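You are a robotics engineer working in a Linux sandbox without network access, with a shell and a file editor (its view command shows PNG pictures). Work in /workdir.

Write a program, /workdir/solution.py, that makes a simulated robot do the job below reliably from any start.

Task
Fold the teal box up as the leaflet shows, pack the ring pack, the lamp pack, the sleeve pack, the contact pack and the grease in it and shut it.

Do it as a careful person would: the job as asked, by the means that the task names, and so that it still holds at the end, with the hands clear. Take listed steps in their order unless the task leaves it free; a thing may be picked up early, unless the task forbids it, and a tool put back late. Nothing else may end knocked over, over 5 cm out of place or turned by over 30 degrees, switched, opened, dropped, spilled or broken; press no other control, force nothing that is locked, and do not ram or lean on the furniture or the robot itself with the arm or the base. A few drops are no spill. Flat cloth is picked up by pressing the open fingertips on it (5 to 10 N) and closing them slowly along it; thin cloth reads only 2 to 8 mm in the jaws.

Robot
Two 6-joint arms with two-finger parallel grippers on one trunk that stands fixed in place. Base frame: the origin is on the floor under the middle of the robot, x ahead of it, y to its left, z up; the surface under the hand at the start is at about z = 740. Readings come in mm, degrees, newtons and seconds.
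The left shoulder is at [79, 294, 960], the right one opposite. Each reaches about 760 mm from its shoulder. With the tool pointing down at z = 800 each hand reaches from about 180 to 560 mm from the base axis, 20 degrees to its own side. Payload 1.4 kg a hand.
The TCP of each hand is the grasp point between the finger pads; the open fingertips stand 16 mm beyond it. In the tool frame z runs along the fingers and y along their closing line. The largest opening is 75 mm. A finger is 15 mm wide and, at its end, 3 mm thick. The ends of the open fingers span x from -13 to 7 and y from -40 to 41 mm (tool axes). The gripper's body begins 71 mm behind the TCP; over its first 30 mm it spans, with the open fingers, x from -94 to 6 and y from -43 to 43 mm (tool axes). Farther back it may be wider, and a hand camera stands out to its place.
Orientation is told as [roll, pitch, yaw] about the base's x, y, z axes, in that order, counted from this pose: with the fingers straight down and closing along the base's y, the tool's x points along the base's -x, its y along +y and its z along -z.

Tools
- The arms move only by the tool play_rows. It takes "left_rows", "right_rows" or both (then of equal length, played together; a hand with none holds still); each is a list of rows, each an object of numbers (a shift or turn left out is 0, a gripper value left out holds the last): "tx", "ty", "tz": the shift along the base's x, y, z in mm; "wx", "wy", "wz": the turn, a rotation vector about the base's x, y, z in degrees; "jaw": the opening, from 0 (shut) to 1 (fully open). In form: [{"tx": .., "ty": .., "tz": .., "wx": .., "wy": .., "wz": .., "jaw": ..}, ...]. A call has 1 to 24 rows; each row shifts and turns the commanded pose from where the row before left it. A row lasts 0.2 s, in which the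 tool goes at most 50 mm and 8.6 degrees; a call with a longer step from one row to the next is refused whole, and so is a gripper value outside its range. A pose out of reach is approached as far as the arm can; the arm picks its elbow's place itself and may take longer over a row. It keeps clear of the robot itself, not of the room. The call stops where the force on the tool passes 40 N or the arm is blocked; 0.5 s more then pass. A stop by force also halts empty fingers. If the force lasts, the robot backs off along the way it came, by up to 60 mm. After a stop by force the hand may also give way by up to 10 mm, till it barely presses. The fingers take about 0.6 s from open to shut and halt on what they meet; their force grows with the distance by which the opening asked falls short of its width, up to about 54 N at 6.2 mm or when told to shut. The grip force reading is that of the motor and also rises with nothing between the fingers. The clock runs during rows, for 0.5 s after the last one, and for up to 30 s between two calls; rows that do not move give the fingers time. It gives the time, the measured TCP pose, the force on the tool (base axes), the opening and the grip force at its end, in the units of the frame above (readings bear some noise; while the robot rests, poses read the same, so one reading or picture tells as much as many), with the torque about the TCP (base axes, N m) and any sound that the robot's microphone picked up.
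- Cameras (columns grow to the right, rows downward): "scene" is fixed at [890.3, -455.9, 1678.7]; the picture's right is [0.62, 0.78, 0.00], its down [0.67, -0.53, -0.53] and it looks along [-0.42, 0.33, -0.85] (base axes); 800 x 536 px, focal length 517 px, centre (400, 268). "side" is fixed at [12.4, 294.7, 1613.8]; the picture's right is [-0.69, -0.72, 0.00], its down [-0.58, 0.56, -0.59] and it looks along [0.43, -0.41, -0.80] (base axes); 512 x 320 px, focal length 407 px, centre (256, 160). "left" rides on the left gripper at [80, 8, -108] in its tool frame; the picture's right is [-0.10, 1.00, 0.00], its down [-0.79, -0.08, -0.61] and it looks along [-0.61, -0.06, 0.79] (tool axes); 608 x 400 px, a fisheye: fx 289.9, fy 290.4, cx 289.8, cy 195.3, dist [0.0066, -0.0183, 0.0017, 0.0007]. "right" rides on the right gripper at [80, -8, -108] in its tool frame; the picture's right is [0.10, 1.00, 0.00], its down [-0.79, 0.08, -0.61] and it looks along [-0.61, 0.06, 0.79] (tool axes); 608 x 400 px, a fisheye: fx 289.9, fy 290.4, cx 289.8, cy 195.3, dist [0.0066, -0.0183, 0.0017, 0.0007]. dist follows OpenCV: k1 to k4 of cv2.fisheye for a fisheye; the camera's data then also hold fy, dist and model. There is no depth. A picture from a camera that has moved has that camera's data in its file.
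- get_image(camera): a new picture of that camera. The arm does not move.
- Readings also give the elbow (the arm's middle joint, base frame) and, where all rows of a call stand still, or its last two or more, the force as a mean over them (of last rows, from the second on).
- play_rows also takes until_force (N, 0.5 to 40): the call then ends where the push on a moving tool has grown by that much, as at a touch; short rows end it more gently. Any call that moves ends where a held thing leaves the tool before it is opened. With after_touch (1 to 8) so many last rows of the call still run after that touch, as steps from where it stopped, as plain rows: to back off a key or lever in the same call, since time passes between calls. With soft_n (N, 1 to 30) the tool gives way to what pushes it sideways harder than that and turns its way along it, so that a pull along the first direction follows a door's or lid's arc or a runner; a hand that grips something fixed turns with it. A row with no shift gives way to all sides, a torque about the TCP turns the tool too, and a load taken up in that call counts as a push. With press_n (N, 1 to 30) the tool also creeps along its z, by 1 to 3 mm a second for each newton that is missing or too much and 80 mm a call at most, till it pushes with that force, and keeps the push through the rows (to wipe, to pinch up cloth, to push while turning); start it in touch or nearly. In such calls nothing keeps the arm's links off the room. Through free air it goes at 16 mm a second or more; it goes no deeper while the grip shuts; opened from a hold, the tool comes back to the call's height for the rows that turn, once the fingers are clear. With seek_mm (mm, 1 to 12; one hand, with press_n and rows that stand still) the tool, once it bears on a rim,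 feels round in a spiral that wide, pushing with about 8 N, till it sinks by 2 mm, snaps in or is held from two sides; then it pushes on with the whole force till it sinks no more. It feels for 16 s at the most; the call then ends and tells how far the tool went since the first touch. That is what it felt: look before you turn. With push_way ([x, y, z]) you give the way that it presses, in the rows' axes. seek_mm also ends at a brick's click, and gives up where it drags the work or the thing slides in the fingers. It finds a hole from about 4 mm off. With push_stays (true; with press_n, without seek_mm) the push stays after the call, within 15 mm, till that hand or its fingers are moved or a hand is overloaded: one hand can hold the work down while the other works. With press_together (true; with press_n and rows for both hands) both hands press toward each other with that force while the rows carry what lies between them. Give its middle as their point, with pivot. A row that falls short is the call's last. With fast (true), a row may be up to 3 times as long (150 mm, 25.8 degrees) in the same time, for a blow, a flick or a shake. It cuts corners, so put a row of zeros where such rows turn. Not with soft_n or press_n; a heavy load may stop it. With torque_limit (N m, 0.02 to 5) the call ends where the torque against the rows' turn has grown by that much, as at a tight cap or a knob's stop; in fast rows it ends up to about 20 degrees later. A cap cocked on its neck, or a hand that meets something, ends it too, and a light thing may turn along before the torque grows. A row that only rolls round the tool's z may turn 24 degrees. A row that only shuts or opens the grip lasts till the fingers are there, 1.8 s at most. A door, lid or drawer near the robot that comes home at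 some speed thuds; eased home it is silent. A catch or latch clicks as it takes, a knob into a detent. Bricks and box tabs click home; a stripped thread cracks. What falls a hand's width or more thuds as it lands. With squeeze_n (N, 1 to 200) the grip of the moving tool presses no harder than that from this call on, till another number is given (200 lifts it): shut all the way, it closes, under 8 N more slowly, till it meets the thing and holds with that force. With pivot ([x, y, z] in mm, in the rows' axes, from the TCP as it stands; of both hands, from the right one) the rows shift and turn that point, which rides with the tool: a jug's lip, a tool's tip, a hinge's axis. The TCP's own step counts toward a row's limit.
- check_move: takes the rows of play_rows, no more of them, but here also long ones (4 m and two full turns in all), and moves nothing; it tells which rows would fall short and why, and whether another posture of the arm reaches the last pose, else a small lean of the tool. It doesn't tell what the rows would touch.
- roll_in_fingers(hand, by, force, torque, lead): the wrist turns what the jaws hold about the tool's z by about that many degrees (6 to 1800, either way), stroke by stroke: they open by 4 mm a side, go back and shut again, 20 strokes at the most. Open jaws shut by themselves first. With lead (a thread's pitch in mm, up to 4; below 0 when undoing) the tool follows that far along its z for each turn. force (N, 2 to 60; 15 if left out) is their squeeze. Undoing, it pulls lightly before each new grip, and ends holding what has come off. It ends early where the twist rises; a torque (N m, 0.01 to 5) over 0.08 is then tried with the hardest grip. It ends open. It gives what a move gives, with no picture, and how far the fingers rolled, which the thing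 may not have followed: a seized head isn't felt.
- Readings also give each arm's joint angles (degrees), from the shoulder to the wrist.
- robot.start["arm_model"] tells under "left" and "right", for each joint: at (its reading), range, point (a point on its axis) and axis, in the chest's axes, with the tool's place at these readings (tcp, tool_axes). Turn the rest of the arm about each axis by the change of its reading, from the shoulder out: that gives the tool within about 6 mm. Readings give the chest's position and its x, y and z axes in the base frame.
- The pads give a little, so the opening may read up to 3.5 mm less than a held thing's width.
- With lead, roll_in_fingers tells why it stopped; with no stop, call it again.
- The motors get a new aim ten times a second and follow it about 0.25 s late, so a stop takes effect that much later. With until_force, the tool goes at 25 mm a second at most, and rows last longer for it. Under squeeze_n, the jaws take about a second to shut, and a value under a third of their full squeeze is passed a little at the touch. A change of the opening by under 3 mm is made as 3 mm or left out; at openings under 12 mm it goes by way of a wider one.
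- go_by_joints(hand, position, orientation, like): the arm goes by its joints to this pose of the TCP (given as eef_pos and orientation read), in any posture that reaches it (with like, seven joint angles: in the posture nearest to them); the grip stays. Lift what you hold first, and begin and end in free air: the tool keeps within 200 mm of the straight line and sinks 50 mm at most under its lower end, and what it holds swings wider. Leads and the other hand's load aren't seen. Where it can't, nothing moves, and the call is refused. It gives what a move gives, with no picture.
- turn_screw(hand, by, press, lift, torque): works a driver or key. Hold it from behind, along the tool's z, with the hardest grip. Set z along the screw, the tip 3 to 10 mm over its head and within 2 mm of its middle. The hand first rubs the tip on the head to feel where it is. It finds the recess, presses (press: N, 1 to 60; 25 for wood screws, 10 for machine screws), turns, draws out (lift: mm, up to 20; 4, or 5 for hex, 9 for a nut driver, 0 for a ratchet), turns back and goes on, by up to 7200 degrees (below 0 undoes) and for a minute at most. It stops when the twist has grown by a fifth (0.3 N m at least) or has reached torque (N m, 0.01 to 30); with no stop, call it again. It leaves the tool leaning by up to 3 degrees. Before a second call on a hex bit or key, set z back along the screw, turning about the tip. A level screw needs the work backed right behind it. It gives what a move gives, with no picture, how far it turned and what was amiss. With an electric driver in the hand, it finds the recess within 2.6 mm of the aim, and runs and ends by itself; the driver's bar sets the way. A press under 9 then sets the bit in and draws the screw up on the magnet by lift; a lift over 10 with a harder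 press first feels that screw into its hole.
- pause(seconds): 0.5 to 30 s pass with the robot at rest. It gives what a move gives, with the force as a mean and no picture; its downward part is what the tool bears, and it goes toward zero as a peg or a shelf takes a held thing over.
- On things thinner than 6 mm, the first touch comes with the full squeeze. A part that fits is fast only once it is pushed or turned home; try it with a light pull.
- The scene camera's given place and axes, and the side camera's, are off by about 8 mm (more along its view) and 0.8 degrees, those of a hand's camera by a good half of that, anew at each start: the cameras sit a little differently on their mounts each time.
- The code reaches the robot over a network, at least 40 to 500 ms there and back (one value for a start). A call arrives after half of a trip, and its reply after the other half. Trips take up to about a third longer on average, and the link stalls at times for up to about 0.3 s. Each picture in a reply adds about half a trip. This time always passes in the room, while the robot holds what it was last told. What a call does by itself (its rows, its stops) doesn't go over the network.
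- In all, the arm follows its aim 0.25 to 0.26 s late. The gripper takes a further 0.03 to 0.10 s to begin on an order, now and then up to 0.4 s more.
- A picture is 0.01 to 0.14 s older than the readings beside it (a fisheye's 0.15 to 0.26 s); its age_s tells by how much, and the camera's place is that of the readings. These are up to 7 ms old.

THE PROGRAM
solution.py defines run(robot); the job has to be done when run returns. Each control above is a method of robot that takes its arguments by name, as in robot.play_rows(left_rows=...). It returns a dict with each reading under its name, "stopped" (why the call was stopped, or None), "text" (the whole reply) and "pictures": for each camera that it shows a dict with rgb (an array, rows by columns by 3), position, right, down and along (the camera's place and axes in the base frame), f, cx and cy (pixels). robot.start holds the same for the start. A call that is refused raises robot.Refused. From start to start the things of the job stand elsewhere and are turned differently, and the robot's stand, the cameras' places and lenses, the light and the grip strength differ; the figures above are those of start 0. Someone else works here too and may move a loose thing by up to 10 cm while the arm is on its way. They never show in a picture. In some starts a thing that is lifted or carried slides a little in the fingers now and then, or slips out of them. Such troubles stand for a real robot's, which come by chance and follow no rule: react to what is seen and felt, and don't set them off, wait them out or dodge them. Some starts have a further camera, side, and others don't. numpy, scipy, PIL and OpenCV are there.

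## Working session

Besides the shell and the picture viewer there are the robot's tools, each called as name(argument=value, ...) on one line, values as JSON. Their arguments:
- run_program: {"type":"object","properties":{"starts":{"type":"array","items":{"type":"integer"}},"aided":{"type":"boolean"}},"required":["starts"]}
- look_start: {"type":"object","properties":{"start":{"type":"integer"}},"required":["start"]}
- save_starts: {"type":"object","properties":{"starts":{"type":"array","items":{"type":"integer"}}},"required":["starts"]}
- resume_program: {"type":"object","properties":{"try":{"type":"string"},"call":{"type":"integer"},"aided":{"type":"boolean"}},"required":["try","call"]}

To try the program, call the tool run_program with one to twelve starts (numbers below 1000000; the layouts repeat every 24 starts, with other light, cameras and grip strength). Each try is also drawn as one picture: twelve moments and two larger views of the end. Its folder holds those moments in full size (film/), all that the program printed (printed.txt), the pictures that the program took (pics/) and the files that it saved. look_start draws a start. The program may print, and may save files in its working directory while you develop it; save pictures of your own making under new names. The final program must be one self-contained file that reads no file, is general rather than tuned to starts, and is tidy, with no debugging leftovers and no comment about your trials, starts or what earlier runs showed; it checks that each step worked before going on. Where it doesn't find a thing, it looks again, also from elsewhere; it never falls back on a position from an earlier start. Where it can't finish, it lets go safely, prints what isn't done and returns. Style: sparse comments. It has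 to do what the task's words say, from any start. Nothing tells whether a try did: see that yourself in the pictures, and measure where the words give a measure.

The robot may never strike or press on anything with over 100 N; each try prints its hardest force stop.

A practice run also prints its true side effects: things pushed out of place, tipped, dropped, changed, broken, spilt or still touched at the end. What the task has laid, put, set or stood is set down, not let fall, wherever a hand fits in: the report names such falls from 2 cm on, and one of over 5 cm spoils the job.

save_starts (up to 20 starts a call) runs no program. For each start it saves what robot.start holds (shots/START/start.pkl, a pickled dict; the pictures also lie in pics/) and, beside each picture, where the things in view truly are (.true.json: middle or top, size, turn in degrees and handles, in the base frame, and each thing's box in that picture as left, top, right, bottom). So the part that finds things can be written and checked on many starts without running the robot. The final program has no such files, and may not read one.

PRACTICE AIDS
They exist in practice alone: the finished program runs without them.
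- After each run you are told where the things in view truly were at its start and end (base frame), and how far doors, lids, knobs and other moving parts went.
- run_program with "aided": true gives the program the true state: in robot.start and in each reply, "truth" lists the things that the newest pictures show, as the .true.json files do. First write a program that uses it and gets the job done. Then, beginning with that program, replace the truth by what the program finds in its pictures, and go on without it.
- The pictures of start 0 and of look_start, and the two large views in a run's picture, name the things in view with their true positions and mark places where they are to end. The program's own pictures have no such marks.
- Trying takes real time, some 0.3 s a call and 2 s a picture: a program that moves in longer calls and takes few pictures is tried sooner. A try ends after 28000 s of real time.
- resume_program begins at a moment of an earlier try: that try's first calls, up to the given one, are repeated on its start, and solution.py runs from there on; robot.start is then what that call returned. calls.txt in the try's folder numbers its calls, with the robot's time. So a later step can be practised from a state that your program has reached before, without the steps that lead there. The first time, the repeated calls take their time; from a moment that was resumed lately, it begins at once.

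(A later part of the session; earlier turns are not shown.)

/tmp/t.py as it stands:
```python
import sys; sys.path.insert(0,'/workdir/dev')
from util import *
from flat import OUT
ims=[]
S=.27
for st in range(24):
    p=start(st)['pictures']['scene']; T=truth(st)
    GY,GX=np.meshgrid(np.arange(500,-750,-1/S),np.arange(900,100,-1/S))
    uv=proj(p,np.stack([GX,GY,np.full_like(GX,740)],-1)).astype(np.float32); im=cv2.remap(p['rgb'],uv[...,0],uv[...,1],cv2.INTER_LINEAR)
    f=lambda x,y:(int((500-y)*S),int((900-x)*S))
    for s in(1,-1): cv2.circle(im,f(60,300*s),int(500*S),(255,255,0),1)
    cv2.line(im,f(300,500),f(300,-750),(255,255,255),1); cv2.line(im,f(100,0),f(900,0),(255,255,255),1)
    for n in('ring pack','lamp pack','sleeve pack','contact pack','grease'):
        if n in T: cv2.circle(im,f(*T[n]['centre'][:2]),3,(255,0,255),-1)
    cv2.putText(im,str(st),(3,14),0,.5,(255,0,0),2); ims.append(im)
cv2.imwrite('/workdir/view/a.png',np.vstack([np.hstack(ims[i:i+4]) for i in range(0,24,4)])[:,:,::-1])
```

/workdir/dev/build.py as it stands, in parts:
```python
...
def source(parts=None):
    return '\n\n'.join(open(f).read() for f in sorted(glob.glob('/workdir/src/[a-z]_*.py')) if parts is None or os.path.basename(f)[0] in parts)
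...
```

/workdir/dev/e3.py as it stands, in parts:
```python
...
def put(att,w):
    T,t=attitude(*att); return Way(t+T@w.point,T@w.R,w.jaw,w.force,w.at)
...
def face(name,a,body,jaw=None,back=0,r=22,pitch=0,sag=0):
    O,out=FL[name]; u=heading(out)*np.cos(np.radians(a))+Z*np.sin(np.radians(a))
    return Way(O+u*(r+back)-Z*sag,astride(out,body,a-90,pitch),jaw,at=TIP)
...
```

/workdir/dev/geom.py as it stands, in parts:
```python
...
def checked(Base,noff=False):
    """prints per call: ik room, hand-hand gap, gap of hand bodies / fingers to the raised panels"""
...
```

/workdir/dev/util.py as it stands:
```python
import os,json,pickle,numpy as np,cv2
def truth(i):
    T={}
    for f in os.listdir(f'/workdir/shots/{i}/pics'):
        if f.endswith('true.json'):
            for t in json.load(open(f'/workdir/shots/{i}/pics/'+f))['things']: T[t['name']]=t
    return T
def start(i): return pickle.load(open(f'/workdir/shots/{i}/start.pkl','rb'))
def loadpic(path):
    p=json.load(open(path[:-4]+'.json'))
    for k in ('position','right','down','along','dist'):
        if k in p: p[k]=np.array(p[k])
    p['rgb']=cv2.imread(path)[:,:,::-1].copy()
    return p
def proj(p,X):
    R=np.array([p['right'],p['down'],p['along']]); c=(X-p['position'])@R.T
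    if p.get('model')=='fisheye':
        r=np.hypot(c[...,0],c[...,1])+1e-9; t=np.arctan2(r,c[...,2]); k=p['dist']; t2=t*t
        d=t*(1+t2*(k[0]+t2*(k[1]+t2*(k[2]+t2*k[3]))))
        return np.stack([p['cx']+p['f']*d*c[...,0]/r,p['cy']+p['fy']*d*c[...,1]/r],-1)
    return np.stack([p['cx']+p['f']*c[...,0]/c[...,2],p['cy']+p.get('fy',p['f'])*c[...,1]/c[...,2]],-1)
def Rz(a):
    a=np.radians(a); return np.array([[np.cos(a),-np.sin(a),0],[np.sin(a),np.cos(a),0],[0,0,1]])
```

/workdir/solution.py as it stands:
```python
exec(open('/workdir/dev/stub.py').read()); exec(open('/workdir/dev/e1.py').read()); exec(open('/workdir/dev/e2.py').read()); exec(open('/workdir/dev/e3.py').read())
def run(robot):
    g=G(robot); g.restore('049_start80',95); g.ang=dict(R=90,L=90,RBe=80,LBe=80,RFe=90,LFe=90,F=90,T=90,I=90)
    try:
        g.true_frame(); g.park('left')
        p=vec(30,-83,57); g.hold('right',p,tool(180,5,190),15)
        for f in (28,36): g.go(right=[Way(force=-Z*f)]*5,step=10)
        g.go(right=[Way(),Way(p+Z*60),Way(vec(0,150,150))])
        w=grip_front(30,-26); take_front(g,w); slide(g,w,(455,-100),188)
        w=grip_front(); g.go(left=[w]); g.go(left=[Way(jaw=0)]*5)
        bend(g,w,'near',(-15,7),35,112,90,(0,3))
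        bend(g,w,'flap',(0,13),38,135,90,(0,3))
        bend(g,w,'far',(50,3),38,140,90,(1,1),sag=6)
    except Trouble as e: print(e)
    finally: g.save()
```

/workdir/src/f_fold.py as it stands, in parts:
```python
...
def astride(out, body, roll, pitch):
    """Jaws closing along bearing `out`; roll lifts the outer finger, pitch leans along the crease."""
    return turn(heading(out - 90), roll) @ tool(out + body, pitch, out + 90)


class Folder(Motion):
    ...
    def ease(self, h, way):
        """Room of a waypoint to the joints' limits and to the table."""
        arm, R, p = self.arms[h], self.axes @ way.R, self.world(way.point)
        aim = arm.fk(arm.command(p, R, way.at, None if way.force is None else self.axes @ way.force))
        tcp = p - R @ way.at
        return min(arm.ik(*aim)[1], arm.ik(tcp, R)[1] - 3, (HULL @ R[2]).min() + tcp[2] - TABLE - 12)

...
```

```bash
cd /workdir/dev; cat stub.py build.py e1.py e2.py e3.py t.py
```

```text
import sys; sys.path.insert(0,'/workdir/dev')
import build; exec(build.source('af'))
G=build.logged(Folder,globals())
def bring(g,goal,yaw):
    for i in range(3):
        g.true_frame(); d,a=g.offset(goal,yaw)
        if np.linalg.norm(d)<15 and abs(a)<4: break
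        g.drag({'left':vec(70,-170,3),'right':vec(-50,130,3)},d,a)
    g.park('left')
def swing(g,*goals):
    for x,y,yaw in goals:
        g.true_frame(); a=bearing(g.axes[:,0])%360
        P=(vec(-20,-120,3),vec(30,130,3)) if a<185 else (vec(-70,-100,3),vec(60,130,3))
        g.drag(dict(zip(HANDS,P)),*g.offset((x,y),yaw))
"""dev: exec the src parts into one namespace and add logging"""
import glob,os,re,sys,pickle,time
def source(parts=None):
    return '\n\n'.join(open(f).read() for f in sorted(glob.glob('/workdir/src/[a-z]_*.py')) if parts is None or os.path.basename(f)[0] in parts)
SHORT={'right front ear':'RFe','left front ear':'LFe','right back ear':'RBe','left back ear':'LBe','right side':'R','left side':'L','front wall':'F','wall top':'T','inner wall':'I','back wall':'B','lid':'Lid','right lid wing':'Rw','left lid wing':'Lw','lid flap':'Flap'}
def logged(Base,ns):
    import numpy as np
    np.set_printoptions(precision=1,suppress=True,linewidth=200)
    class G(Base):
        quiet=False
        def __init__(s,robot):
            sys.stdout=open('out.txt','w',buffering=1); s.no=int(re.search(r'start(\d+)',os.getcwd()).group(1)); s.T={}; s.n=0; s.log=[]; s.pics=[]; s.seen=[]; s.tag=''; s.moved=[]; s.states={}
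            if 'left_eef_pos' not in robot.start: robot.start=dict(robot.start,**robot.pause(seconds=.5)); s.n+=1
            super().__init__(robot)
        def cached_cal(s):
            f=f'/workdir/dev/cache/cal{s.no}.pkl'
            for h,x in pickle.load(open(f,'rb')).items(): s.arms[h].errors=x; s.resync(h)
        def take(s,r):
            if 'truth' in r: s.seen=[t['name'] for t in r['truth']]
            for t in r.get('truth',[]): s.T[t['name']]=t
            s.log.append({k:v for k,v in r.items() if k!='pictures'})
            return super().take(r)
        def call(s,name,**a):
            r=super().call(name,**a); s.n+=1
            s.states[s.n]=pickle.dumps(dict({k:v for k,v in s.__dict__.items() if k not in('robot','log','pics','states','read','want','arms','n','old')},want={h:w.__dict__ for h,w in s.want.items()},arms={h:m.__dict__ for h,m in s.arms.items()},read={k:v for k,v in s.read.items() if k!='pictures'}))
            if name=='get_image':
                s.pics.append(dict(r['pictures'][a['camera']],cam=a['camera'],n=s.n,q={h:m.q for h,m in s.arms.items()},errors={h:m.errors for h,m in s.arms.items()},T=dict(s.T),seen=list(s.seen),tag=s.tag))
            ex=[l for l in r['text'].split('\n') if l and not re.match(r'(time|left_|right_|chest|left joints|right joints|stopped|taken)',l)]
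            hs=[h for h in s.arms if h+'_rows' in a]
            fn=[f.function for f in __import__('inspect').stack()[1:6] if f.function not in('play','move','fly','call')][:1]
            o=f"#{s.n} {fn[0] if fn else ''} {s.tag} t={s.read['time']:.0f} {r.get('stopped') or ''} {ex or ''}" if name!='get_image' else f"#{s.n} pic {a['camera']}"
            for h in hs:
                w=s.want[h]; t=s.tip(h,w.at); o+=f" {h[0]}{t.round().astype(int)} e{(t-s.local(w.point)).round().astype(int)} F{(s.read[h+'_ft_force']@s.axes).round().astype(int)} o{s.read[h+'_opening']:.0f}/{s.read[h+'_finger_force']:.0f}"
            b=s.T.get('teal box')
            if b: o+=f" | {b['centre'][0]:.0f},{b['centre'][1]:.0f},{b['yaw']%360:.0f}"+(f" t{b['tilt']} z{b['centre'][2]:.0f}" if b['tilt'] or b['centre'][2]>742 else '')+' '
            now={SHORT.get(n[9:],n[9:]):round(s.T[n]['now']) for n in sorted(s.seen) if 'now' in s.T[n]}
            old=s.__dict__.setdefault('old',{}); o+=' '.join(f"{k}={v}" for k,v in now.items() if v!=old.get(k,0)); old.update(now)
            print(re.sub(r' +',' ',o).replace('[ ','['),flush=True); s.tag=''
            return r
        def true_frame(s):
            b=s.T['teal box']; s.origin=ns['vec'](*b['centre'][:2],740); s.axes=ns['turn'](ns['Z'],b['yaw'])
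        def now(s,name): return s.T.get('teal box '+name,{}).get('now',0)
        def save(s): pickle.dump((s.log,s.pics),open('log.pkl','wb')); pickle.dump(s.states,open('states.pkl','wb'))
        def restore(s,run,n):
            d=pickle.loads(pickle.load(open(f'/workdir/runs/{run}/states.pkl','rb'))[n])
            for h,w in d.pop('want').items(): s.want[h].__dict__.update(w)
            for h,m in d.pop('arms').items(): s.arms[h].__dict__.update(m)
            s.__dict__.update(d); s.n=n
    return G
PSI={1:11,-1:-4}

def ew(s,ramp,a,e,jaw=None,back=0,r=33,d=39):
    T=turn(X,-ramp); S=turn(Y,-s*a); E=turn(X,-e); O=vec(0,139,1.5)
    R=T@S@E@turn(Z,-s*PSI[s])@np.array([-s*X,s*Z,Y]).T
    p=O+T@(vec(s*101.5,-222,0)+S@E@vec(s*r,-d,0))
    return Way(p-R[:,2]*back,R,jaw,at=TIP)
def ear(g,s,ramp=22):
    w=ew(s,0,0,28,30,48); g.fly(left=[Way(w.point+Z*30,w.R,30,at=TIP)])
    g.go(left=[ew(s,0,0,28,30,b) for b in(52,32)],step=12); g.trim('left')
    g.go(left=[ew(s,0,0,28,30,b) for b in(28,0)],step=10)
    g.go(left=[Way(jaw=0)]*4,squeeze_n=200); g.arms['left'].lag*=0
    g.go(left=[ew(s,ramp*k,0,28*(1-k)) for k in (.3,.6,1)]+[ew(s,ramp,a,0) for a in range(15,136,15)],step=30)
    g.go(left=[ew(s,ramp,a,0) for a in (145,152,158)]+[Way()]*15)
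    g.go(left=[ew(s,ramp,a,0) for a in (140,115,84)]+[Way(jaw=22)]*3+[ew(s,ramp,84,0,22,35)])
    g.go(left=[Way(g.tip('left')+Z*50)])
def pusher(g,h,p):
    a,r=g.radial(h,p); return tool(a,np.clip((r-350)/6.5,16,42),a)
def sweep_ear(g,h,s,t,top=150,r=36,z=9):
    O=vec(s*101.5,t*83,z); W=[]
    for a in range(0,top+1,15):
        c,n=np.cos(np.radians(a)),np.sin(np.radians(a)); u=vec(-s*n,t*c,0); m=vec(s*c,t*n,0)
        W.append(Way(O+u*r+m*5,force=-m*1.5))
    p=O+vec(s*42,t*r,0); R=pusher(g,h,O)
    g.fly(**{h:[Way(p+Z*85,R,0,at=TIP)]})
    g.go(**{h:[Way(p+Z*10),Way(p)]+W+[Way()]*4},step=20)
    q=O+vec(-s*52,-t*8,0)
    g.go(**{h:[Way(q),Way(q+vec(-s*22,0,0)),Way(q+vec(-s*22,0,80))]},step=25)
def cracks(g):
    g.S,g.N,g.push,g.rows=8,20,.1,10
    for s in (-1,1):
        g.true_frame(); print(g.plan_crease('right',[vec(s*124,-83,0)],270,-8,50)); g.crease('right',[vec(s*124,-83,0)],270,60.5,most=50)
def fric(g,roll=-6,H=15):
    e=vec(0,-198.5,0); R=astride(270,-90,roll,-6); at=finger(1,40)
    g.fly(left=[Way(e-Y*12+Z*80,R,40,at=at)])
    g.go(left=landing(e-Y*12)+[Way(e-Y*12,force=-Z*8),Way(e,force=-Z*8+Y*7)],step=12)
    g.go(left=[Way(e,force=-Z*8+Y*H)],right=[Way(force=-Z*24-Y*6)],step=12)
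    P=[(0,0,H),(0,5,H),(0,10,H),(1,16,H),(2,22,H),(3,28,H),(7,38,13),(15,48,10),(25,58,8),(38,66,6),(52,72,5),(66,76,4),(76,78,4)]
    g.go(left=[Way(e+Y*y+Z*z,astride(270,-90,roll-y*.08,-6-y*.1),force=Y*f) for y,z,f in P],right=[Way(force=-Z*24-Y*6)]*6+[Way(force=-Z*24)])
    g.go(left=[Way(e+Y*40+Z*60),Way(e+Z*35),Way(e-Y*50+Z*35)])
    return g.now('front wall')>12

def vee(g,top=58):
    O=vec(0,139,0); R=lambda el:astride(270,-90,el-90,0)
    g.fly(left=[Way(vec(0,-235,35),R(30),0,at=TIP)])
    g.go(left=[Way(vec(0,-200,10)),Way(vec(0,-170,6)),Way(vec(0,-170,25)),Way(vec(0,-168,48)),Way(vec(0,-130,35))],step=15)
    tip=lambda a:O+turn(X,-a)@vec(0,-262,0)
    g.go(left=[Way(tip(a),R(max(30,a-20))) for a in np.linspace(10,top,10)]+[Way()]*3)
    g.go(left=[Way(tip(a),R(max(30,a-20))) for a in np.linspace(top,10,7)]+[Way(tip(10)-Y*110+Z*30),Way(tip(10)-Y*110+Z*70)])
def slant(g,h,p,toward,tilt=40,ways=None):
    best=max((min(12,*(g.ease(h,Way(q,tool(a,t,a),at=TIP)) for q in p))-.15*abs(a-toward)-.2*abs(t-tilt),a,t) for a in range(toward-70,toward+71,10) for t in (tilt-8,tilt,tilt+6))
    print('slant',best); return tool(best[1],best[2],best[1])
def sweep_ear(g,h,s,t,top=150,r=40,z=16):
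    O=vec(s*101.5,t*83,z); W=[]
    for a in range(0,top+1,15):
        c,n=np.cos(np.radians(a)),np.sin(np.radians(a)); u=vec(-s*n,t*c,0); m=vec(s*c,t*n,0)
        W.append(Way(O+u*r+m*5,force=-m*1.5))
    p=O+vec(s*42,t*r,0); q=O+vec(-s*56,-t*8,0); R=slant(g,h,[p,W[-1].point,q],180+t*90)
    g.fly(**{h:[Way(p+Z*75,R,0,at=TIP)]})
    g.go(**{h:[Way(p+Z*10),Way(p)]+W+[Way()]*4},step=20)
    g.go(**{h:[Way(q),Way(q+vec(-s*20,0,0)),Way(q+vec(-s*20,0,80))]},step=25)
def chain(F,H,r=35):
    u=lambda a:vec(0,-np.cos(np.radians(a)),np.sin(np.radians(a))); n=u(F+H+90)
    return vec(0,-86.8,1.5)+u(F)*52.9+u(F+min(H,90))*6.8+u(F+H)*r-n*1.5,n
def roll_over(g,x=10):
    R=lambda roll,pitch=0:astride(270,-90,roll,pitch); A=lambda jaw:finger(-1,jaw); X0=X*x
    g.fly(left=[Way(vec(x,-240,45),R(-58),0,at=TIP)])
    g.go(left=[Way(vec(x,-205,17)),Way(vec(x,-168,12))],step=15)
    W=[]
    for F,H,roll,pitch,jaw,f in [(0,37,-58,0,0,1),(12,37,-55,0,0,2),(25,38,-50,0,0,2),(38,40,-45,-2,0,2),(50,42,-40,-5,0,2),(62,45,-34,-8,15,2),(75,48,-28,-11,35,2.5),(87,52,-22,-14,55,3),(90,62,-18,-16,62,3.5)]:
        p,n=chain(F,H); W.append(Way(p+X0,R(roll,pitch),jaw,n*f,A(jaw)))
    g.go(left=W,step=15); W=[]
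    for H,roll in [(75,-15),(90,-12),(105,-10),(120,-8),(135,-6)]:
        p,n=chain(90,H,38); jaw=p[1]+92; W.append(Way(p+X0,R(roll,-22),jaw,n*4,A(jaw)))
    g.go(left=W+[Way(force=n*4)]*2,step=12); W=[]
    for H in (150,165):
        p,n=chain(90,H,40); jaw=p[1]+91; W.append(Way(p+X0,R(-4,-22),jaw,-Z*2,A(jaw)))
    g.go(left=W+[Way()]*2,step=8)
    g.go(left=[Way(vec(x,-83,14),jaw=0,at=TIP)]*5,squeeze_n=200)
    g.go(left=[Way(jaw=50)]*5)
def hold_base(g,press=24):
    p=vec(0,62,3); g.hold('right',p,tool(200,24,235),press)
def prise(g,x=25):
    p=vec(102,15,28); R=astride(0,90,0,-8); O=vec(-60,330,0); T=rotvec(unit(vec(-1,-.3,0))*4.5)
    g.fly(right=[Way(p+vec(12,0,70),R,45,at=TIP)]); g.go(right=[Way(p)],step=20)
    g.go(right=[Way(jaw=0)]*4,squeeze_n=200)
    g.go(right=[Way(O+T@(p-O),T@R)],step=8)
    L=lambda roll:astride(270,-90,roll,0)
    g.fly(left=[Way(vec(x,-240,45),L(-58),0,at=TIP)])
    g.go(left=[Way(vec(x,-215,12)),Way(vec(x,-180,10))],step=15)
    g.go(right=[Way(p,R),Way(force=-Z*10)],left=[Way(vec(x,-178,20))],step=8)
    W=[]
    for F,roll in [(20,-56),(30,-52),(40,-48),(50,-44),(58,-40)]:
        q,n=chain(F,8,30); W.append(Way(q+X*x,L(roll),0,n*1.5))
    g.go(left=W,step=15)
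    g.go(left=[Way(chain(20,0,40)[0]+X*x,L(-52)),Way(vec(x,-240,45))],right=[Way(),Way(jaw=35),Way(),Way(),Way(p+vec(10,0,70))],step=25)
def roll_over(g,x=10):
    R=lambda roll,pitch=0:astride(270,-90,roll,pitch); A=lambda jaw:finger(-1,jaw); X0=X*x
    g.fly(left=[Way(vec(x,-230,35),R(-55),0,at=TIP)])
    g.go(left=[Way(vec(x,-205,20)),Way(vec(x,-170,18))],step=15)
    W=[]
    for F,H,roll,pitch,jaw,f in [(25,5,-55,0,0,1.5),(38,8,-50,0,0,1.5),(50,10,-45,-2,0,1.5),(62,12,-40,-5,0,1.5),(75,14,-34,-8,0,1.5),(87,18,-28,-11,15,2),(90,32,-24,-14,30,3),(90,46,-21,-15,45,3.5),(90,60,-18,-16,58,3.5)]:
        p,n=chain(F,H); W.append(Way(p+X0,R(roll,pitch),jaw,n*f,A(jaw)))
    g.go(left=W,step=15); W=[]
    for H,roll in [(75,-15),(90,-12),(105,-10),(120,-8),(135,-6)]:
        p,n=chain(90,H,38); jaw=p[1]+92; W.append(Way(p+X0,R(roll,-22),jaw,n*4,A(jaw)))
    g.go(left=W[:2]); g.go(left=W[2:]+[Way(force=n*4)]*2,step=12); W=[]
    for H in (150,165):
        p,n=chain(90,H,40); jaw=p[1]+91; W.append(Way(p+X0,R(-4,-22),jaw,-Z*2,A(jaw)))
    g.go(left=W+[Way()]*2,step=8)
    g.go(left=[Way(vec(x,-83,16),jaw=0,at=TIP)]*5,squeeze_n=200)
    g.go(left=[Way(jaw=50)]*5)
def ear(g,s,ramp=22,top=170):
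    bend=lambda a:-np.interp(a,(128,150,160,170,180),(0,12,19,26,30))
    w=ew(s,0,0,28,30,48); g.fly(left=[Way(w.point+Z*30,w.R,30,at=TIP)])
    g.go(left=[ew(s,0,0,28,30,b) for b in(52,32)],step=12); g.trim('left')
    g.go(left=[ew(s,0,0,28,30,b) for b in(28,0)],step=10)
    g.go(left=[Way(jaw=0)]*4,squeeze_n=200); g.arms['left'].lag*=0
    if g.read['left_opening']<1.2 and not g.quiet: raise Trouble('missed')
    g.go(left=[ew(s,ramp*k,0,28*(1-k)) for k in (.3,.6,1)]+[ew(s,ramp,a,0) for a in range(15,121,15)],step=30)
    g.go(left=[ew(s,ramp,a,bend(a)) for a in np.linspace(130,top,7)]+[Way()]*15)
    g.go(left=[ew(s,ramp,a,bend(a)) for a in (155,140,128,92)]+[Way(jaw=22)]*3+[ew(s,ramp,92,0,22,35)])
    g.go(left=[Way(g.tip('left')+Z*50)])
def cracks(g):
    g.S,g.N,g.push,g.rows=8,20,.1,10
    for s in (-1,1):
        for k in range(3):
            g.true_frame(); g.crease('right',[vec(s*124,-83,0)],270,60.5,most=50)
            if g.now(SIDES[s][:-4]+'front ear')>12: break
def roll2(g,x=10):
    R=lambda roll,pitch=0:astride(270,-90,roll,pitch); A=lambda jaw:finger(-1,jaw); X0=X*x
    W=[]
    for F,H,roll,pitch,jaw,f in [(40,25,-45,-2,0,0),(52,32,-40,-5,0,0),(62,42,-33,-8,10,1),(71,52,-26,-12,35,1.5),(78,62,-20,-15,58,2),(83,75,-15,-20,58,2.5),(86,90,-12,-22,50,3)]:
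        p,n=chain(F,H,38); W.append(Way(p+X0,R(roll,pitch),jaw,n*f,A(jaw)))
    g.go(left=[Way(chain(70,30)[0]+X0,R(-25,-12),20,at=A(20))]+W[:1],step=20)
    g.go(left=W[1:5],step=15); g.go(left=W[5:],step=15); W=[]
    for H,roll in [(105,-10),(120,-8),(135,-6)]:
        p,n=chain(88,H,38); jaw=p[1]+92; W.append(Way(p+X0,R(roll,-22),jaw,n*4,A(jaw)))
    g.go(left=W+[Way(force=n*4)]*2,step=12); W=[]
    for H in (150,165):
        p,n=chain(90,H,40); jaw=p[1]+91; W.append(Way(p+X0,R(-4,-22),jaw,-Z*2,A(jaw)))
    g.go(left=W+[Way()]*2,step=8)
    g.go(left=[Way(vec(x,-83,16),jaw=0,at=TIP)]*5,squeeze_n=200)
    g.go(left=[Way(jaw=50)]*5)
def side_grip(sig,y=35,r=28,pitch=-20):
    S=turn(Y,90-sig); return Way(vec(101.5,y,1.5)+S@Z*r,S@astride(0,-90,0,pitch),at=TIP)
def front(g,x=22,press=16):
    w=side_grip(76); O=vec(-60,330,0); T=rotvec(unit(vec(-1,-.3,0))*4.5)
    g.fly(right=[Way(w.point-w.R[:,2]*70,w.R,45,at=TIP)]); g.go(right=[w],step=20)
    g.go(right=[Way(jaw=0)]*4,squeeze_n=200)
    g.go(right=[Way(O+T@(w.point-O),T@w.R)],step=8)
    R=lambda roll,pitch=0:astride(270,-90,roll,pitch); A=lambda jaw:finger(-1,jaw); X0=X*x
    g.fly(left=[Way(vec(x,-240,45),R(-58),0,at=TIP)])
    g.go(left=[Way(vec(x,-215,12)),Way(vec(x,-180,10))],step=15)
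    g.go(right=[w,Way(force=-Z*press)],left=[Way(vec(x,-178,20))],step=8)
    g.true_frame()
    def ways(rows,r=33):
        return [Way(chain(F,H,r)[0]+X0,R(roll,pitch),jaw,chain(F,H)[1]*f,A(jaw)) for F,H,roll,pitch,jaw,f in rows]
    g.go(left=ways([(20,8,-56,0,0,1.5),(30,8,-52,0,0,1.5),(40,8,-48,0,0,1.5),(50,10,-44,-2,0,1.5),(62,12,-40,-5,0,1.5),(74,14,-34,-8,0,1.5)]),step=15)
    u=side_grip(92); u.force=-Z*press; g.go(right=[u,Way(force=u.force)],step=8)
    g.go(left=ways([(87,18,-28,-11,15,2),(90,32,-24,-14,30,3),(90,46,-21,-15,45,3.5),(90,60,-18,-16,58,3.5)],36),step=15); W=[]
    for H,roll in [(75,-15),(90,-12),(105,-10),(120,-8),(135,-6)]:
        p,n=chain(90,H,38); jaw=p[1]+92; W.append(Way(p+X0,R(roll,-24),jaw,n*4,A(jaw)))
    g.go(left=W[:2]); g.go(left=W[2:]+[Way(force=n*4)]*2,step=12); W=[]
    for H in (150,165):
        p,n=chain(90,H,40); jaw=p[1]+91; W.append(Way(p+X0,R(-5,-24),jaw,-Z*2,A(jaw)))
    g.go(left=W+[Way()]*2,step=8)
    g.go(left=[Way(vec(x,-83,16),jaw=0,at=TIP)]*5,squeeze_n=200)
    g.go(left=[Way(jaw=50)]*5)
def attitude(roll,nose):
    T=turn(Y,roll)@turn(X,nose); O=vec(103*np.sign(roll),-88,0); return T,O-T@O
def put(att,w):
    T,t=attitude(*att); return Way(t+T@w.point,T@w.R,w.jaw,w.force,w.at)
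FL={'near':(vec(97.1,240,1.5),0),'far':(vec(-97.1,240,1.5),180),'flap':(vec(0,303,1.5),90)}
def face(name,a,body,jaw=None,back=0,r=22,pitch=0,sag=0):
    O,out=FL[name]; u=heading(out)*np.cos(np.radians(a))+Z*np.sin(np.radians(a))
    return Way(O+u*(r+back)-Z*sag,astride(out,body,a-90,pitch),jaw,at=TIP)
def grip_front(x=-30,pitch=-15): return Way(vec(x,-83.3,26),astride(270,-90,0,pitch),at=TIP)
def take_front(g,w):
    g.fly(left=[Way(w.point-w.R[:,2]*75,w.R,44,at=TIP)]); g.go(left=[w],step=20); g.go(left=[Way(jaw=0)]*5,squeeze_n=200)
def slide(g,w,goal,yaw):
    d,a=g.offset(goal,yaw)
    g.go(left=[Way(turn(Z,a*k)@w.point+d*k,turn(Z,a*k)@w.R) for k in np.linspace(0,1,6)[1:]]+[Way(),Way(jaw=40),Way(),Way()],step=25)
    if g.quiet: g.put(*goal,yaw)
    g.true_frame()
def bend(g,grip,name,att,first,last,body,end=None,sag=10):
    end=end or att; mix=lambda k:tuple(np.array(att)*(1-k)+np.array(end)*k)
    O,out=FL[name]; w=put(att,face(name,0,body,sag=sag,r=30)); R=put(att,face(name,first,body)).R
    g.go(left=[put((att[0]*k,att[1]*k),grip) for k in (.25,.5,.75,1)],step=20)
    g.fly(right=[Way(w.point-R[:,2]*70,R,64,at=TIP)])
    g.go(right=[Way(w.point-R[:,2]*30),Way(w.point)],step=20)
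    g.go(right=[Way(jaw=0)]*2+[put(att,face(name,first,body,sag=sag))]*4,squeeze_n=200)
    ks=np.linspace(0,1,int((last-first)/7)+1)[1:]
    g.go(right=[put(mix(k),face(name,first+(last-first)*k,body,sag=sag*(1-k))) for k in ks],left=[put(mix(k),grip) for k in ks])
    rest=.56*last; ks=np.linspace(0,1,int((last-rest)/7)+2)[1:]
    g.go(right=[put(end,face(name,last+(rest-last)*k,body)) for k in ks]+[Way(jaw=30)]*3+[put(end,face(name,rest,body,30,60))])
    g.go(left=[put((end[0]*k,end[1]*k),grip) for k in (.6,.3,0)],step=20)
def lay(g,name,R,start=60,r=30,press=9):
    O,out=FL[name]; e=heading(out); W=[]
    for a in list(range(start,166,15))+[174]:
        c,s=np.cos(np.radians(a)),np.sin(np.radians(a)); u=e*c+Z*s; n=Z*c-e*s
        W.append(Way(O+u*r-n*(1.5+3.5*s),force=n*np.interp(a,(start,110,174),(1,3.5,5))))
    p=O+e*50+Z*20
    g.fly(right=[Way(p+Z*60,R,0,at=TIP)])
    g.go(right=[Way(p)]+W,step=15)
    g.go(right=[Way(force=-Z*press)]*20)
    g.go(right=[Way(),Way(O+Z*33-e*15),Way(O+Z*45+e*20),Way(O+Z*90+e*20)],step=20)
import build,geom,time,re
exec(build.source('af')); [exec(open(f).read(),globals()) for f in re.findall(r'dev/(e\d+.py)',open('../solution.py').readline())]; np.set_printoptions(precision=1,suppress=True)
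G=geom.checked(Folder,False); G.now=lambda s,n:90; G.quiet=True; geom.ALL=True; G.save=lambda s:0; G.cached_cal=lambda s:0; G.no=80
def restore(g,*a):
    [setattr(g.arms[h],'errors',x) for h,x in __import__('pickle').load(open('cache/cal80.pkl','rb')).items()]; g.park('left','right'); g.put(438,-202,190); p=vec(0,200,3); g.hold('right',p,g.lean('right',p),24); g.ang=dict(R=80,L=80)
G.restore=restore; G.cached_cal=lambda g:g.put(445,-202,190); bring=lambda *a:0
exec(open('../solution.py').read().split('\n',1)[1].replace('G(robot)','G()').replace('finally: g.save()','finally: print(g.worst)')); run(0)
```

```bash
cd /workdir; cat dev/geom.py; ls runs/049_start80 runs/049_start80/film; tail -15 runs/049_start80/out.txt; ls view | tail -30
```

```text
"""offline clearance check: fake robot + point models"""
import numpy as np, build
from scipy.spatial import cKDTree
ns={}; exec(build.source('a'),ns); Arm=ns['Arm']; turn=ns['turn']; X,Y,Z=np.eye(3); from flat import OUT
from scipy.spatial.transform import Rotation as Rot
def boxpts(lo,hi,d=10):
    g=np.stack(np.meshgrid(*[np.linspace(a,b,max(2,int((b-a)/d)+2)) for a,b in zip(lo,hi)]),-1).reshape(-1,3)
    return g[((g==lo)|(g==hi)).any(1)]
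def cyl(a,b,r,d=12):
    u=(b-a)/np.linalg.norm(b-a); v=np.cross(u,[.3,.5,.81]); v/=np.linalg.norm(v); w=np.cross(u,v); t=np.linspace(0,2*np.pi,int(6.3*r/d)+3)
    ring=np.outer(np.cos(t),v)+np.outer(np.sin(t),w)
    return np.concatenate([c+ring*r for c in np.linspace(a,b,int(np.linalg.norm(b-a)/d)+2)]+[c+ring*r/2 for c in (a,b)])
FIN=np.array([(x,0,z) for z in np.linspace(16,-71,16) for x in np.linspace(-6-(16-z)*.6,6,int(3+(16-z)/10))])
BODY=np.concatenate([boxpts((-94,-43,-101),(6,43,-71)),cyl(np.array([-44,0,-101.]),np.array([-44,0,-200.]),31),boxpts((60,-26,-130),(102,26,-90)),cyl(np.array([-15,0,-140.]),np.array([80,0,-112.]),8)])
def hand(arm,q,jaw,fingers=True,body=True):
    p,R,P,A=arm.chain(q); o=[]
    if fingers: o+=[(FIN+Y*s*(jaw/2+2))@R.T+p for s in(1,-1)]
    if body:
        w=A[4]*-arm.sign; o+=[BODY@R.T+p,cyl(P[4],P[4]+w*95,31),cyl(P[3]-A[3]*35,P[3]+A[3]*35,32),cyl(P[3],P[4]+w*60,25),cyl(P[3],P[2],28,20)]
    return np.concatenate(o)
PAN={ # parent, hinge point, outward, polygon
'base':(None,None,None,[(-100,-85),(100,-85),(100,85),(-100,85)]),
'F':('base',(0,-86.8),(0,-1),[(-102,-87),(102,-87),(102,-139),(-102,-139)]),'T':('F',(0,-139.7),(0,-1),[(-98,-140),(98,-140),(98,-146),(-98,-146)]),
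'I':('T',(0,-146.5),(0,-1),[(-98,-147),(98,-147),(96,-199),(-96,-199)]),'B':('base',(0,86.4),(0,1),[(-102,87),(102,87),(102,139),(-102,139)]),
'Lid':('B',(0,139.2),(0,1),[(-97,140),(97,140),(97,303),(-97,303)]),'Flap':('Lid',(0,303),(0,1),[(-92,303),(92,303),(81,350),(-81,350)])}
for n,s in(('R',1),('L',-1)):
    PAN[n]=('base',(101.5*s,0),(s,0),[(101.5*s,-84),(155*s,-84),(155*s,84),(101.5*s,84)])
    PAN[n+'w']=('Lid',(97.1*s,0),(s,0),[(97*s,146),(122*s,162),(143*s,198),(143*s,281),(97*s,297)])
    for e,t in(('Fe',-1),('Be',1)): PAN[n+e]=(n,(0,83*t),(0,t),[(105*s,83*t),(105*s,143.5*t),(143*s,143.5*t),(153.5*s,123*t),(153.5*s,83*t)])
def fill(poly):
    import cv2; P=np.array(poly,np.float32); g=np.stack(np.meshgrid(np.arange(P[:,0].min(),P[:,0].max(),6),np.arange(P[:,1].min(),P[:,1].max(),6)),-1).reshape(-1,2)
    g=[p for p in g if cv2.pointPolygonTest(P,tuple(map(float,p)),False)>0]+[p for a,b in zip(P,np.roll(P,1,0)) for p in np.linspace(a,b,int(np.linalg.norm(a-b)/4)+2)]
    return np.c_[np.array(g),np.full(len(g),1.5)]
PTS={n:fill(v[3]) for n,v in PAN.items()}
def panels(ang):
    out={}
    for n in PAN:
        P=PTS[n]; m=n
        while PAN[m][0]:
            par,h,u,_=PAN[m]; h=np.array([*h,1.5]); P=(P-h)@turn(np.cross([*u,0],Z),ang.get(m,0)).T+h; m=par
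        out[n]=P
    return out
class Fake:
    def __init__(s):
        s.arms={h:Arm(h) for h in('left','right')}; s.pose={'left':(np.array([330,200,980.]),ns['tool'](0)),'right':(np.array([320,-200,970.]),ns['tool'](0))}; s.jaw={h:75 for h in s.arms}; s.t=0; s.start=s.reply(); s.trace=[]
    def reply(s):
        r=dict(stopped=None,text='',time=s.t)
        for h,(p,R) in s.pose.items(): r.update({h+'_eef_pos':p,h+'_orientation':Rot.from_matrix(R@ns['tool'](0).T).as_euler('xyz',degrees=True),h+'_opening':s.jaw[h],h+'_finger_force':0,h+'_ft_force':np.zeros(3)})
        return r
    def pause(s,seconds): s.t+=seconds; s.trace=[]; return s.reply()
    def play_rows(s,**k):
        s.trace=[]; n=len(k.get('left_rows') or k.get('right_rows')); s.t+=n*.2+.9
        for i in range(n):
            for h in s.arms:
                if h+'_rows' in k:
                    r=k[h+'_rows'][i]; v=np.array([r.get(a,0) for a in('tx','ty','tz','wx','wy','wz')],float); p,R=s.pose[h]
                    assert np.linalg.norm(v[:3])<=50 and np.linalg.norm(v[3:])<=8.6,v
                    s.pose[h]=p+v[:3],ns['rotvec'](v[3:])@R; s.jaw[h]=r.get('jaw',s.jaw[h]/75)*75
            s.trace.append((dict(s.pose),dict(s.jaw)))
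        return s.reply()
def checked(Base,noff=False):
    """prints per call: ik room, hand-hand gap, gap of hand bodies / fingers to the raised panels"""
    class G(Base):
        ang={}; tag=''; quiet=False
        def __init__(s): super().__init__(Fake()); s.ang={}; s.worst=[999]*3
        def resolve(s,h,w):
            if noff: w=type(w)(w.point,w.R,w.jaw,None,w.at)
            return super().resolve(h,w)
        def call(s,name,**a):
            if name=='get_image': return {}
            r=super().call(name,**a); tr=s.robot.trace; hs=[h for h in s.arms if h+'_rows' in a]
            if not tr: return r
            room=gap=bb=999; who=''; P=panels(s.ang); names=[n for n in P if P[n][:,2].max()>8]
            for pose,jaw in tr[::-2]:
                ik={h:s.arms[h].ik(*pose[h]) for h in s.arms}; room=min([room]+[ik[h][1] for h in hs])
                C={h:hand(s.arms[h],ik[h][0],jaw[h]) for h in ik}; gap=min(gap,cKDTree(C['left']).query(C['right'],distance_upper_bound=150)[0].min())
                for h in hs:
                    B=s.local(hand(s.arms[h],ik[h][0],jaw[h],False)); t=cKDTree(B)
                    for n,d in [('table',B[:,2].min())]+[(n,t.query(P[n])[0].min()) for n in names]:
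                        if d<bb: bb,who=d,h[0]+n
            s.worst=[min(a,b) for a,b in zip(s.worst,(room,gap,bb))]
            fn=[f.function for f in __import__('inspect').stack()[1:6] if f.function not in('play','move','fly','call')][:1]
            if not s.quiet or room<8 or gap<25 or bb<15: print(f"{fn[0]} {s.tag} t={s.robot.t:.0f} room {room:.0f} gap {gap:.0f} body {bb:.0f} {who}")
            s.tag=''; return r
        def true_frame(s): pass
        def put(s,x,y,yaw): s.origin=np.array([x,y,740.]); s.axes=turn(Z,yaw)
    return G
runs/049_start80:
calls.txt
film
film.png
log.pkl
out.txt
printed.txt
solution.py
states.pkl

runs/049_start80/film:
00_200s.png
01_200s.png
02_212s.png
03_212s.png
04_212s.png
05_225s.png
06_225s.png
07_237s.png
08_237s.png
09_237s.png
10_246s.png
11_246s.png
#84 run t=220 l[41 -81 113] e[1 2 3] F[4 -9 -2] o40/0 | 435,-199,190 F=90 I=109 LBe=78 RBe=77 RFe=90 R=91 T=70
#85 go t=222 l[40 -81 20] e[0 2 4] F[3 -9 1] o40/0 | 435,-199,190 L=89
#86 go t=225 l[40 -80 20] e[0 3 4] F[0 -1 0] o9/55 | 434,-200,189 t3 z746 B=-3 L=88 T=71
#87 go t=227 l[40 -82 18] e[0 1 2] F[2 -1 11] o9/55 | 434,-200,189 t3 z746 T=72
#88 go t=229 l[41 -84 17] e[1 -1 1] F[2 -1 21] o9/55 | 434,-200,189 t3 z746 
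#89 go t=231 l[41 -84 16] e[1 -1 0] F[2 -3 21] o9/55 | 434,-200,189 t3 z745 
#90 go t=235 l[42 -84 102] e[2 -1 -8] F[-1 -1 -3] o41/0 | 434,-198,189 B=-1 I=106 T=73
#91 hold t=237 l[44 -90 142] e[4 -7 4] F[0 2 1] o0/38 | 434,-198,189 
#92 go t=240 l[42 -83 52] e[2 0 -6] F[-4 6 8] o0/38 | 434,-198,189 I=101 L=89 R=89 T=78
#93 go t=242 l[41 -85 50] e[1 -2 -8] F[1 0 16] o0/38 | 434,-198,189 I=100 T=79
#94 go t=244 l[41 -86 49] e[1 -3 -9] F[3 -5 21] o0/37 | 434,-198,189 I=99 T=80
#95 go t=246 l[43 -92 93] e[3 -9 -15] F[2 -2 0] o0/38 | 434,-198,189 
a.png
b.png
m0.png
m1.png
```

View /workdir/start0/pics/000_scene.png

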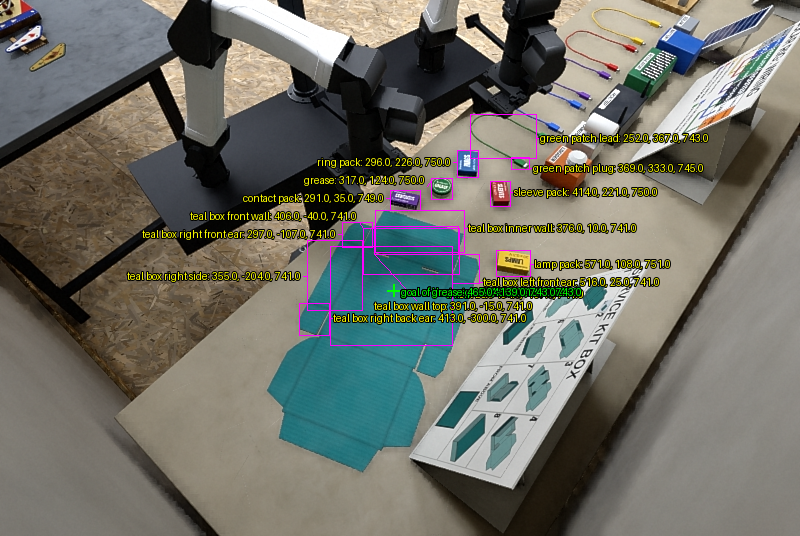

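View /workdir/runs/049_start80/film.png

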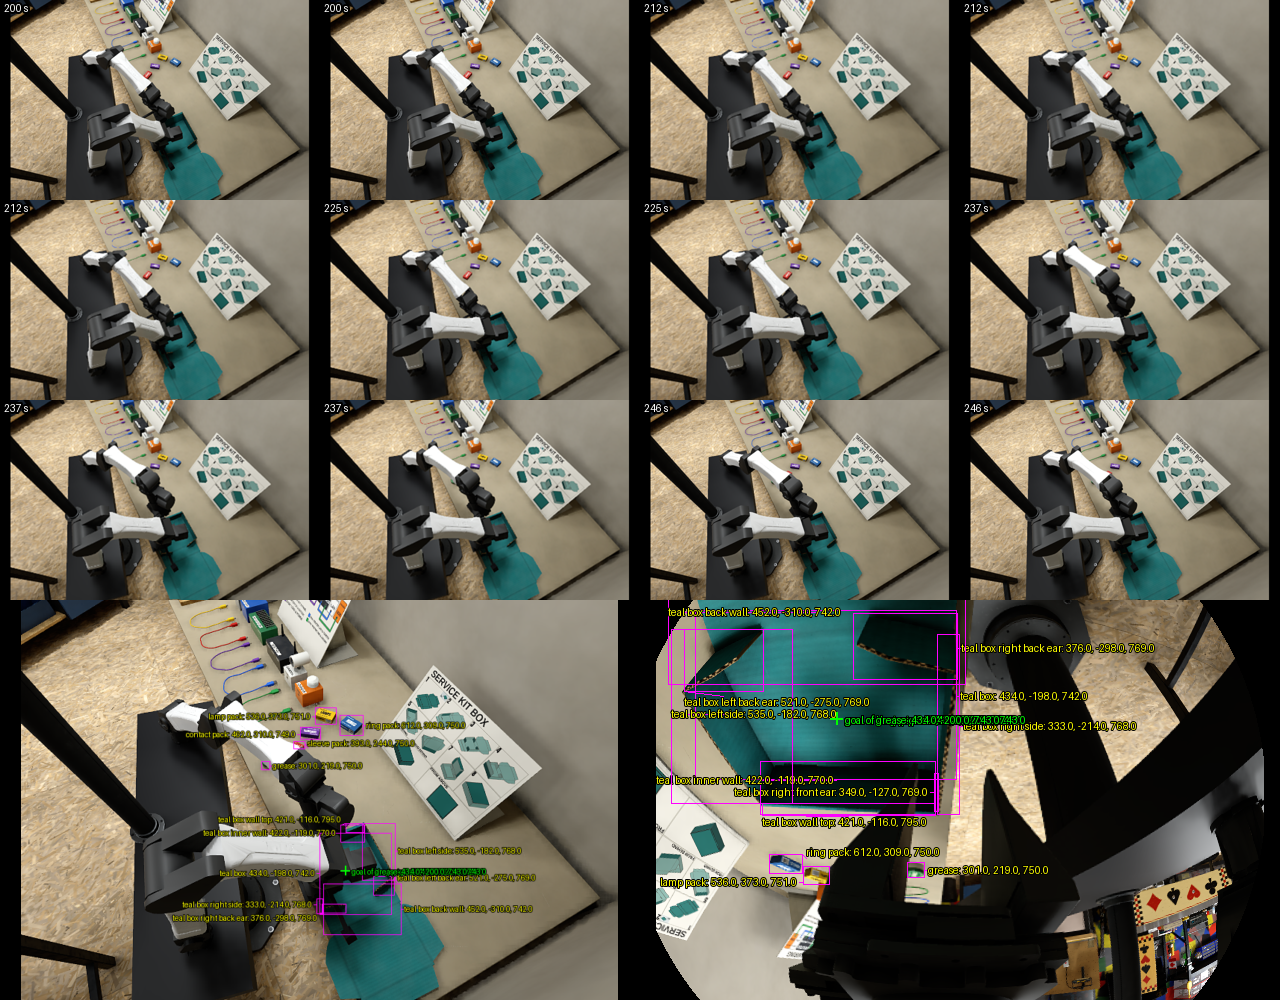

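```bash
cd /workdir/dev; python3 t.py; python3 - <<'E'
import pickle
log,pics=pickle.load(open('/workdir/runs/049_start80/log.pkl','rb'))
for t in log[-1]['truth']: print(t)
E
```

```text
go  t=18 room 24 gap 999 body 12 rT
take_front  t=24 room 6 gap 109 body 116 lR
go  t=26 room 6 gap 101 body 49 lR
go  t=28 room 6 gap 101 body 49 lR
go  t=32 room 6 gap 999 body 59 lT
go  t=34 room 6 gap 999 body 59 lT
go  t=35 room -2 gap 999 body 74 lT
bend  t=39 room -10 gap 999 body 187 rtable
go  t=40 room 1 gap 999 body 134 rtable
go  t=46 room -2 gap 999 body 59 lT
go  t=51 room 6 gap 999 body 59 lT
bend  t=56 room -20 gap 999 body 162 rtable
go  t=58 room -16 gap 999 body 122 rtable
go  t=60 room -13 gap 999 body 122 rtable
go  t=63 room -9 gap 130 body 59 lT
go  t=67 room 6 gap 999 body 86 rtable
go  t=68 room 6 gap 999 body 59 lT
bend  t=74 room -16 gap 999 body 195 rtable
go  t=76 room -1 gap 999 body 224 rLBe
go  t=78 room 8 gap 999 body 223 rRBe
go  t=85 room -4 gap 146 body 70 rRBe
go  t=87 room 6 gap 142 body 59 lT
[np.float64(-19.525709375465993), np.float64(101.0756168136355), np.float64(11.578216075261196)]
{'name': 'teal box', 'centre': [434.0, -198.0, 742.0], 'size': [203.0, 173.0, 3.0], 'yaw': -171.0, 'tilt': 0, 'foot_top_z': [740.0, 744.0]}
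{'name': 'ring pack', 'centre': [612.0, 309.0, 750.0], 'size': [66.0, 48.0, 20.0], 'yaw': -54.0, 'tilt': 0, 'foot_top_z': [740.0, 760.0]}
{'name': 'teal box inside', 'top': [434.0, -200.0, 743.0], 'size': [176.0, 136.0], 'yaw': -171.0}
{'name': 'lamp pack', 'centre': [536.0, 373.0, 751.0], 'size': [66.0, 40.0, 22.0], 'yaw': -38.0, 'tilt': 0, 'foot_top_z': [740.0, 762.0]}
{'name': 'sleeve pack', 'centre': [393.0, 244.0, 750.0], 'size': [60.0, 36.0, 20.0], 'yaw': -137.0, 'tilt': 0, 'foot_top_z': [740.0, 760.0]}
{'name': 'contact pack', 'centre': [462.0, 310.0, 749.0], 'size': [64.0, 32.0, 18.0], 'yaw': 155.0, 'tilt': 0, 'foot_top_z': [740.0, 758.0]}
{'name': 'grease', 'centre': [301.0, 219.0, 750.0], 'size': [49.0, 49.0, 21.0], 'yaw': -89.0, 'tilt': 0, 'foot_top_z': [740.0, 761.0]}
{'name': 'teal box wall top', 'centre': [421.0, -116.0, 795.0], 'moves': 'turns', 'axis': [0.99, 0.16, 0.0], 'pivot': [421.0, -112.0, 794.0], 'now': 80.3, 'shut_open': [90.0, 0.0]}
{'name': 'teal box right back ear', 'centre': [376.0, -298.0, 769.0], 'handles': [[398.0, -300.0, 765.0]], 'moves': 'turns', 'axis': [-0.02, 0.0, 1.0], 'pivot': [346.0, -296.0, 769.0], 'now': 77.3, 'shut_open': [90.0, 0.0]}
{'name': 'teal box right front ear', 'centre': [349.0, -127.0, 769.0], 'handles': [[372.0, -123.0, 765.0]], 'moves': 'turns', 'axis': [0.02, 0.0, -1.0], 'pivot': [320.0, -132.0, 769.0], 'now': 89.6, 'shut_open': [90.0, 0.0]}
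{'name': 'teal box inner wall', 'centre': [422.0, -119.0, 770.0], 'handles': [[422.0, -120.0, 751.0]], 'moves': 'turns', 'axis': [0.99, 0.16, 0.0], 'pivot': [422.0, -119.0, 796.0], 'now': 98.8, 'shut_open': [90.0, 0.0]}
{'name': 'teal box front wall', 'centre': [421.0, -112.0, 768.0], 'moves': 'turns', 'axis': [0.99, 0.16, 0.0], 'pivot': [421.0, -113.0, 741.0], 'now': 89.5, 'shut_open': [90.0, 0.0]}
{'name': 'teal box right side', 'centre': [333.0, -214.0, 768.0], 'moves': 'turns', 'axis': [-0.16, 0.99, 0.0], 'pivot': [334.0, -214.0, 742.0], 'now': 88.7, 'shut_open': [90.0, 0.0]}
{'name': 'teal box back wall', 'centre': [452.0, -310.0, 742.0], 'moves': 'turns', 'axis': [-0.99, -0.16, 0.0], 'pivot': [448.0, -284.0, 742.0], 'now': -0.8, 'shut_open': [90.0, 0.0]}
{'name': 'teal box left side', 'centre': [535.0, -182.0, 768.0], 'moves': 'turns', 'axis': [0.16, -0.99, 0.0], 'pivot': [534.0, -182.0, 742.0], 'now': 88.7, 'shut_open': [90.0, 0.0]}
{'name': 'teal box left back ear', 'centre': [521.0, -275.0, 769.0], 'handles': [[499.0, -283.0, 759.0]], 'moves': 'turns', 'axis': [-0.02, -0.01, -1.0], 'pivot': [548.0, -264.0, 769.0], 'now': 78.2, 'shut_open': [90.0, 0.0]}
```

```bash
cd /workdir/dev; cat > s1.py <<'E'
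import build,geom,pickle,itertools,sys
exec(build.source('af')); [exec(open(f).read(),globals()) for f in ('e1.py','e2.py','e3.py')]; np.set_printoptions(precision=1,suppress=True)
from scipy.optimize import differential_evolution
G=geom.checked(Folder,False); g=G()
for h,a in g.arms.items(): a.errors[3]=-4.5 if h=='left' else 0
print({n:{h:x[:6].round(1) for h,x in pickle.load(open(f'cache/cal{n}.pkl','rb')).items()} for n in (8,56,80,104)})
def rooms(name,body,v,lb):
    x,y,yaw,r0,n0,r1,n1,p0,p1,gx,gp=v; g.put(x,y,yaw); first,last=38,{'near':125,'flap':130,'far':135}[name]
    grip=Way(vec(gx,-83.3,26),astride(270,lb,0,gp),at=TIP)
    R=[put((r0,n0),face(name,first,body,back=75,pitch=p0)),put((r0,n0),face(name,first,body,pitch=p0)),put((r1,n1),face(name,last,body,pitch=p1)),put((r1,n1),face(name,70,body,back=60,pitch=p1))]
    L=[put(a,grip) for a in ((0,0),(r0,n0),(r1,n1))]
    clear=put((r0,n0),face(name,0,body,r=30)).point[2]
    return [g.ease('right',w) for w in R],[g.ease('left',w) for w in L],clear
for name in ('near','flap','far'):
  for body in (90,-90):
   for lb in (-90,):
    def cost(v):
        a,b,c=rooms(name,body,v,lb)
        return -min(16,*a,*b,c-35)+.02*abs(v[0]-440)+.02*abs(v[1]+170)+.05*abs(v[2]-190)+.03*(abs(v[3])+abs(v[5])+v[4]+v[6])+.05*abs(v[7])+.2*abs(v[8]-v[7])+.05*abs(v[10])
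    r=differential_evolution(cost,[(380,520),(-250,-50),(160,220),(-25,55),(0,20),(-25,35),(0,20),(-25,25),(-25,25),(-60,60),(-30,30)],maxiter=45,popsize=7,seed=1,polish=False)
    a,b,c=rooms(name,body,r.x,lb); print(name,body,lb,r.x.round(),np.round(a),np.round(b),round(c),flush=True)
E
time python3 s1.py
```

```text
{8: {'left': array([-0.1, -0.2, -0.3, -4. ,  1.3, -0.1]), 'right': array([ 0.3, -0.4, -0.7,  4. , -1.1, -4.3])}, 56: {'left': array([-0. ,  0.4, -0.7, -4.3,  1.3,  0.1]), 'right': array([ 0.1, -0.7, -0.5,  4.2, -1.1, -4. ])}, 80: {'left': array([-0. ,  0.1, -0.4, -4.6,  1.6,  0.6]), 'right': array([ 0.1, -0.7, -0.5,  4. , -0.9, -3.9])}, 104: {'left': array([-0.2,  0.1, -0.3, -4.5,  1.1, -0.6]), 'right': array([ 0.1, -0.6, -0.7,  4.5, -1.1, -3.9])}}
near 90 -90 [ 393. -152.  220.   -1.    9.   13.    5.    8.    9.   -7.    1.] [24. 29. 20. 38.] [17. 24. 17.] 55
near -90 -90 [509. -78. 190. -11.  15.  14.   2.  24.  24.  29. -25.] [16. 20. 14. 13.] [26. 29. 40.] 127
flap 90 -90 [ 442. -110.  176.    6.    8.   -1.    6.   22.   22.   59.   -5.] [18. 21. 26. 35.] [17. 29. 23.] 68
flap -90 -90 [ 383. -153.  172.   21.    5.   31.   12.  -24.  -24.   12.   -6.] [-12.   3. -14. -15.] [ 5. 15.  8.] 72
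far 90 -90 [445. -85. 166.  55.   0.  16.   1.   8.   4.  11. -12.] [ 4. 21.  5. 11.] [10.  7. 41.] 189
far -90 -90 [451. -61. 164.  54.   1.  10.   1.  22.  20.  25.  -8.] [ 8. 25.  8. 11.] [13. 12. 37.] 190<string>:103: RuntimeWarning: invalid value encountered in arccos
<string>:104: RuntimeWarning: invalid value encountered in arccos

real	2m2.334s
user	2m1.829s
sys	0m0.207s
```

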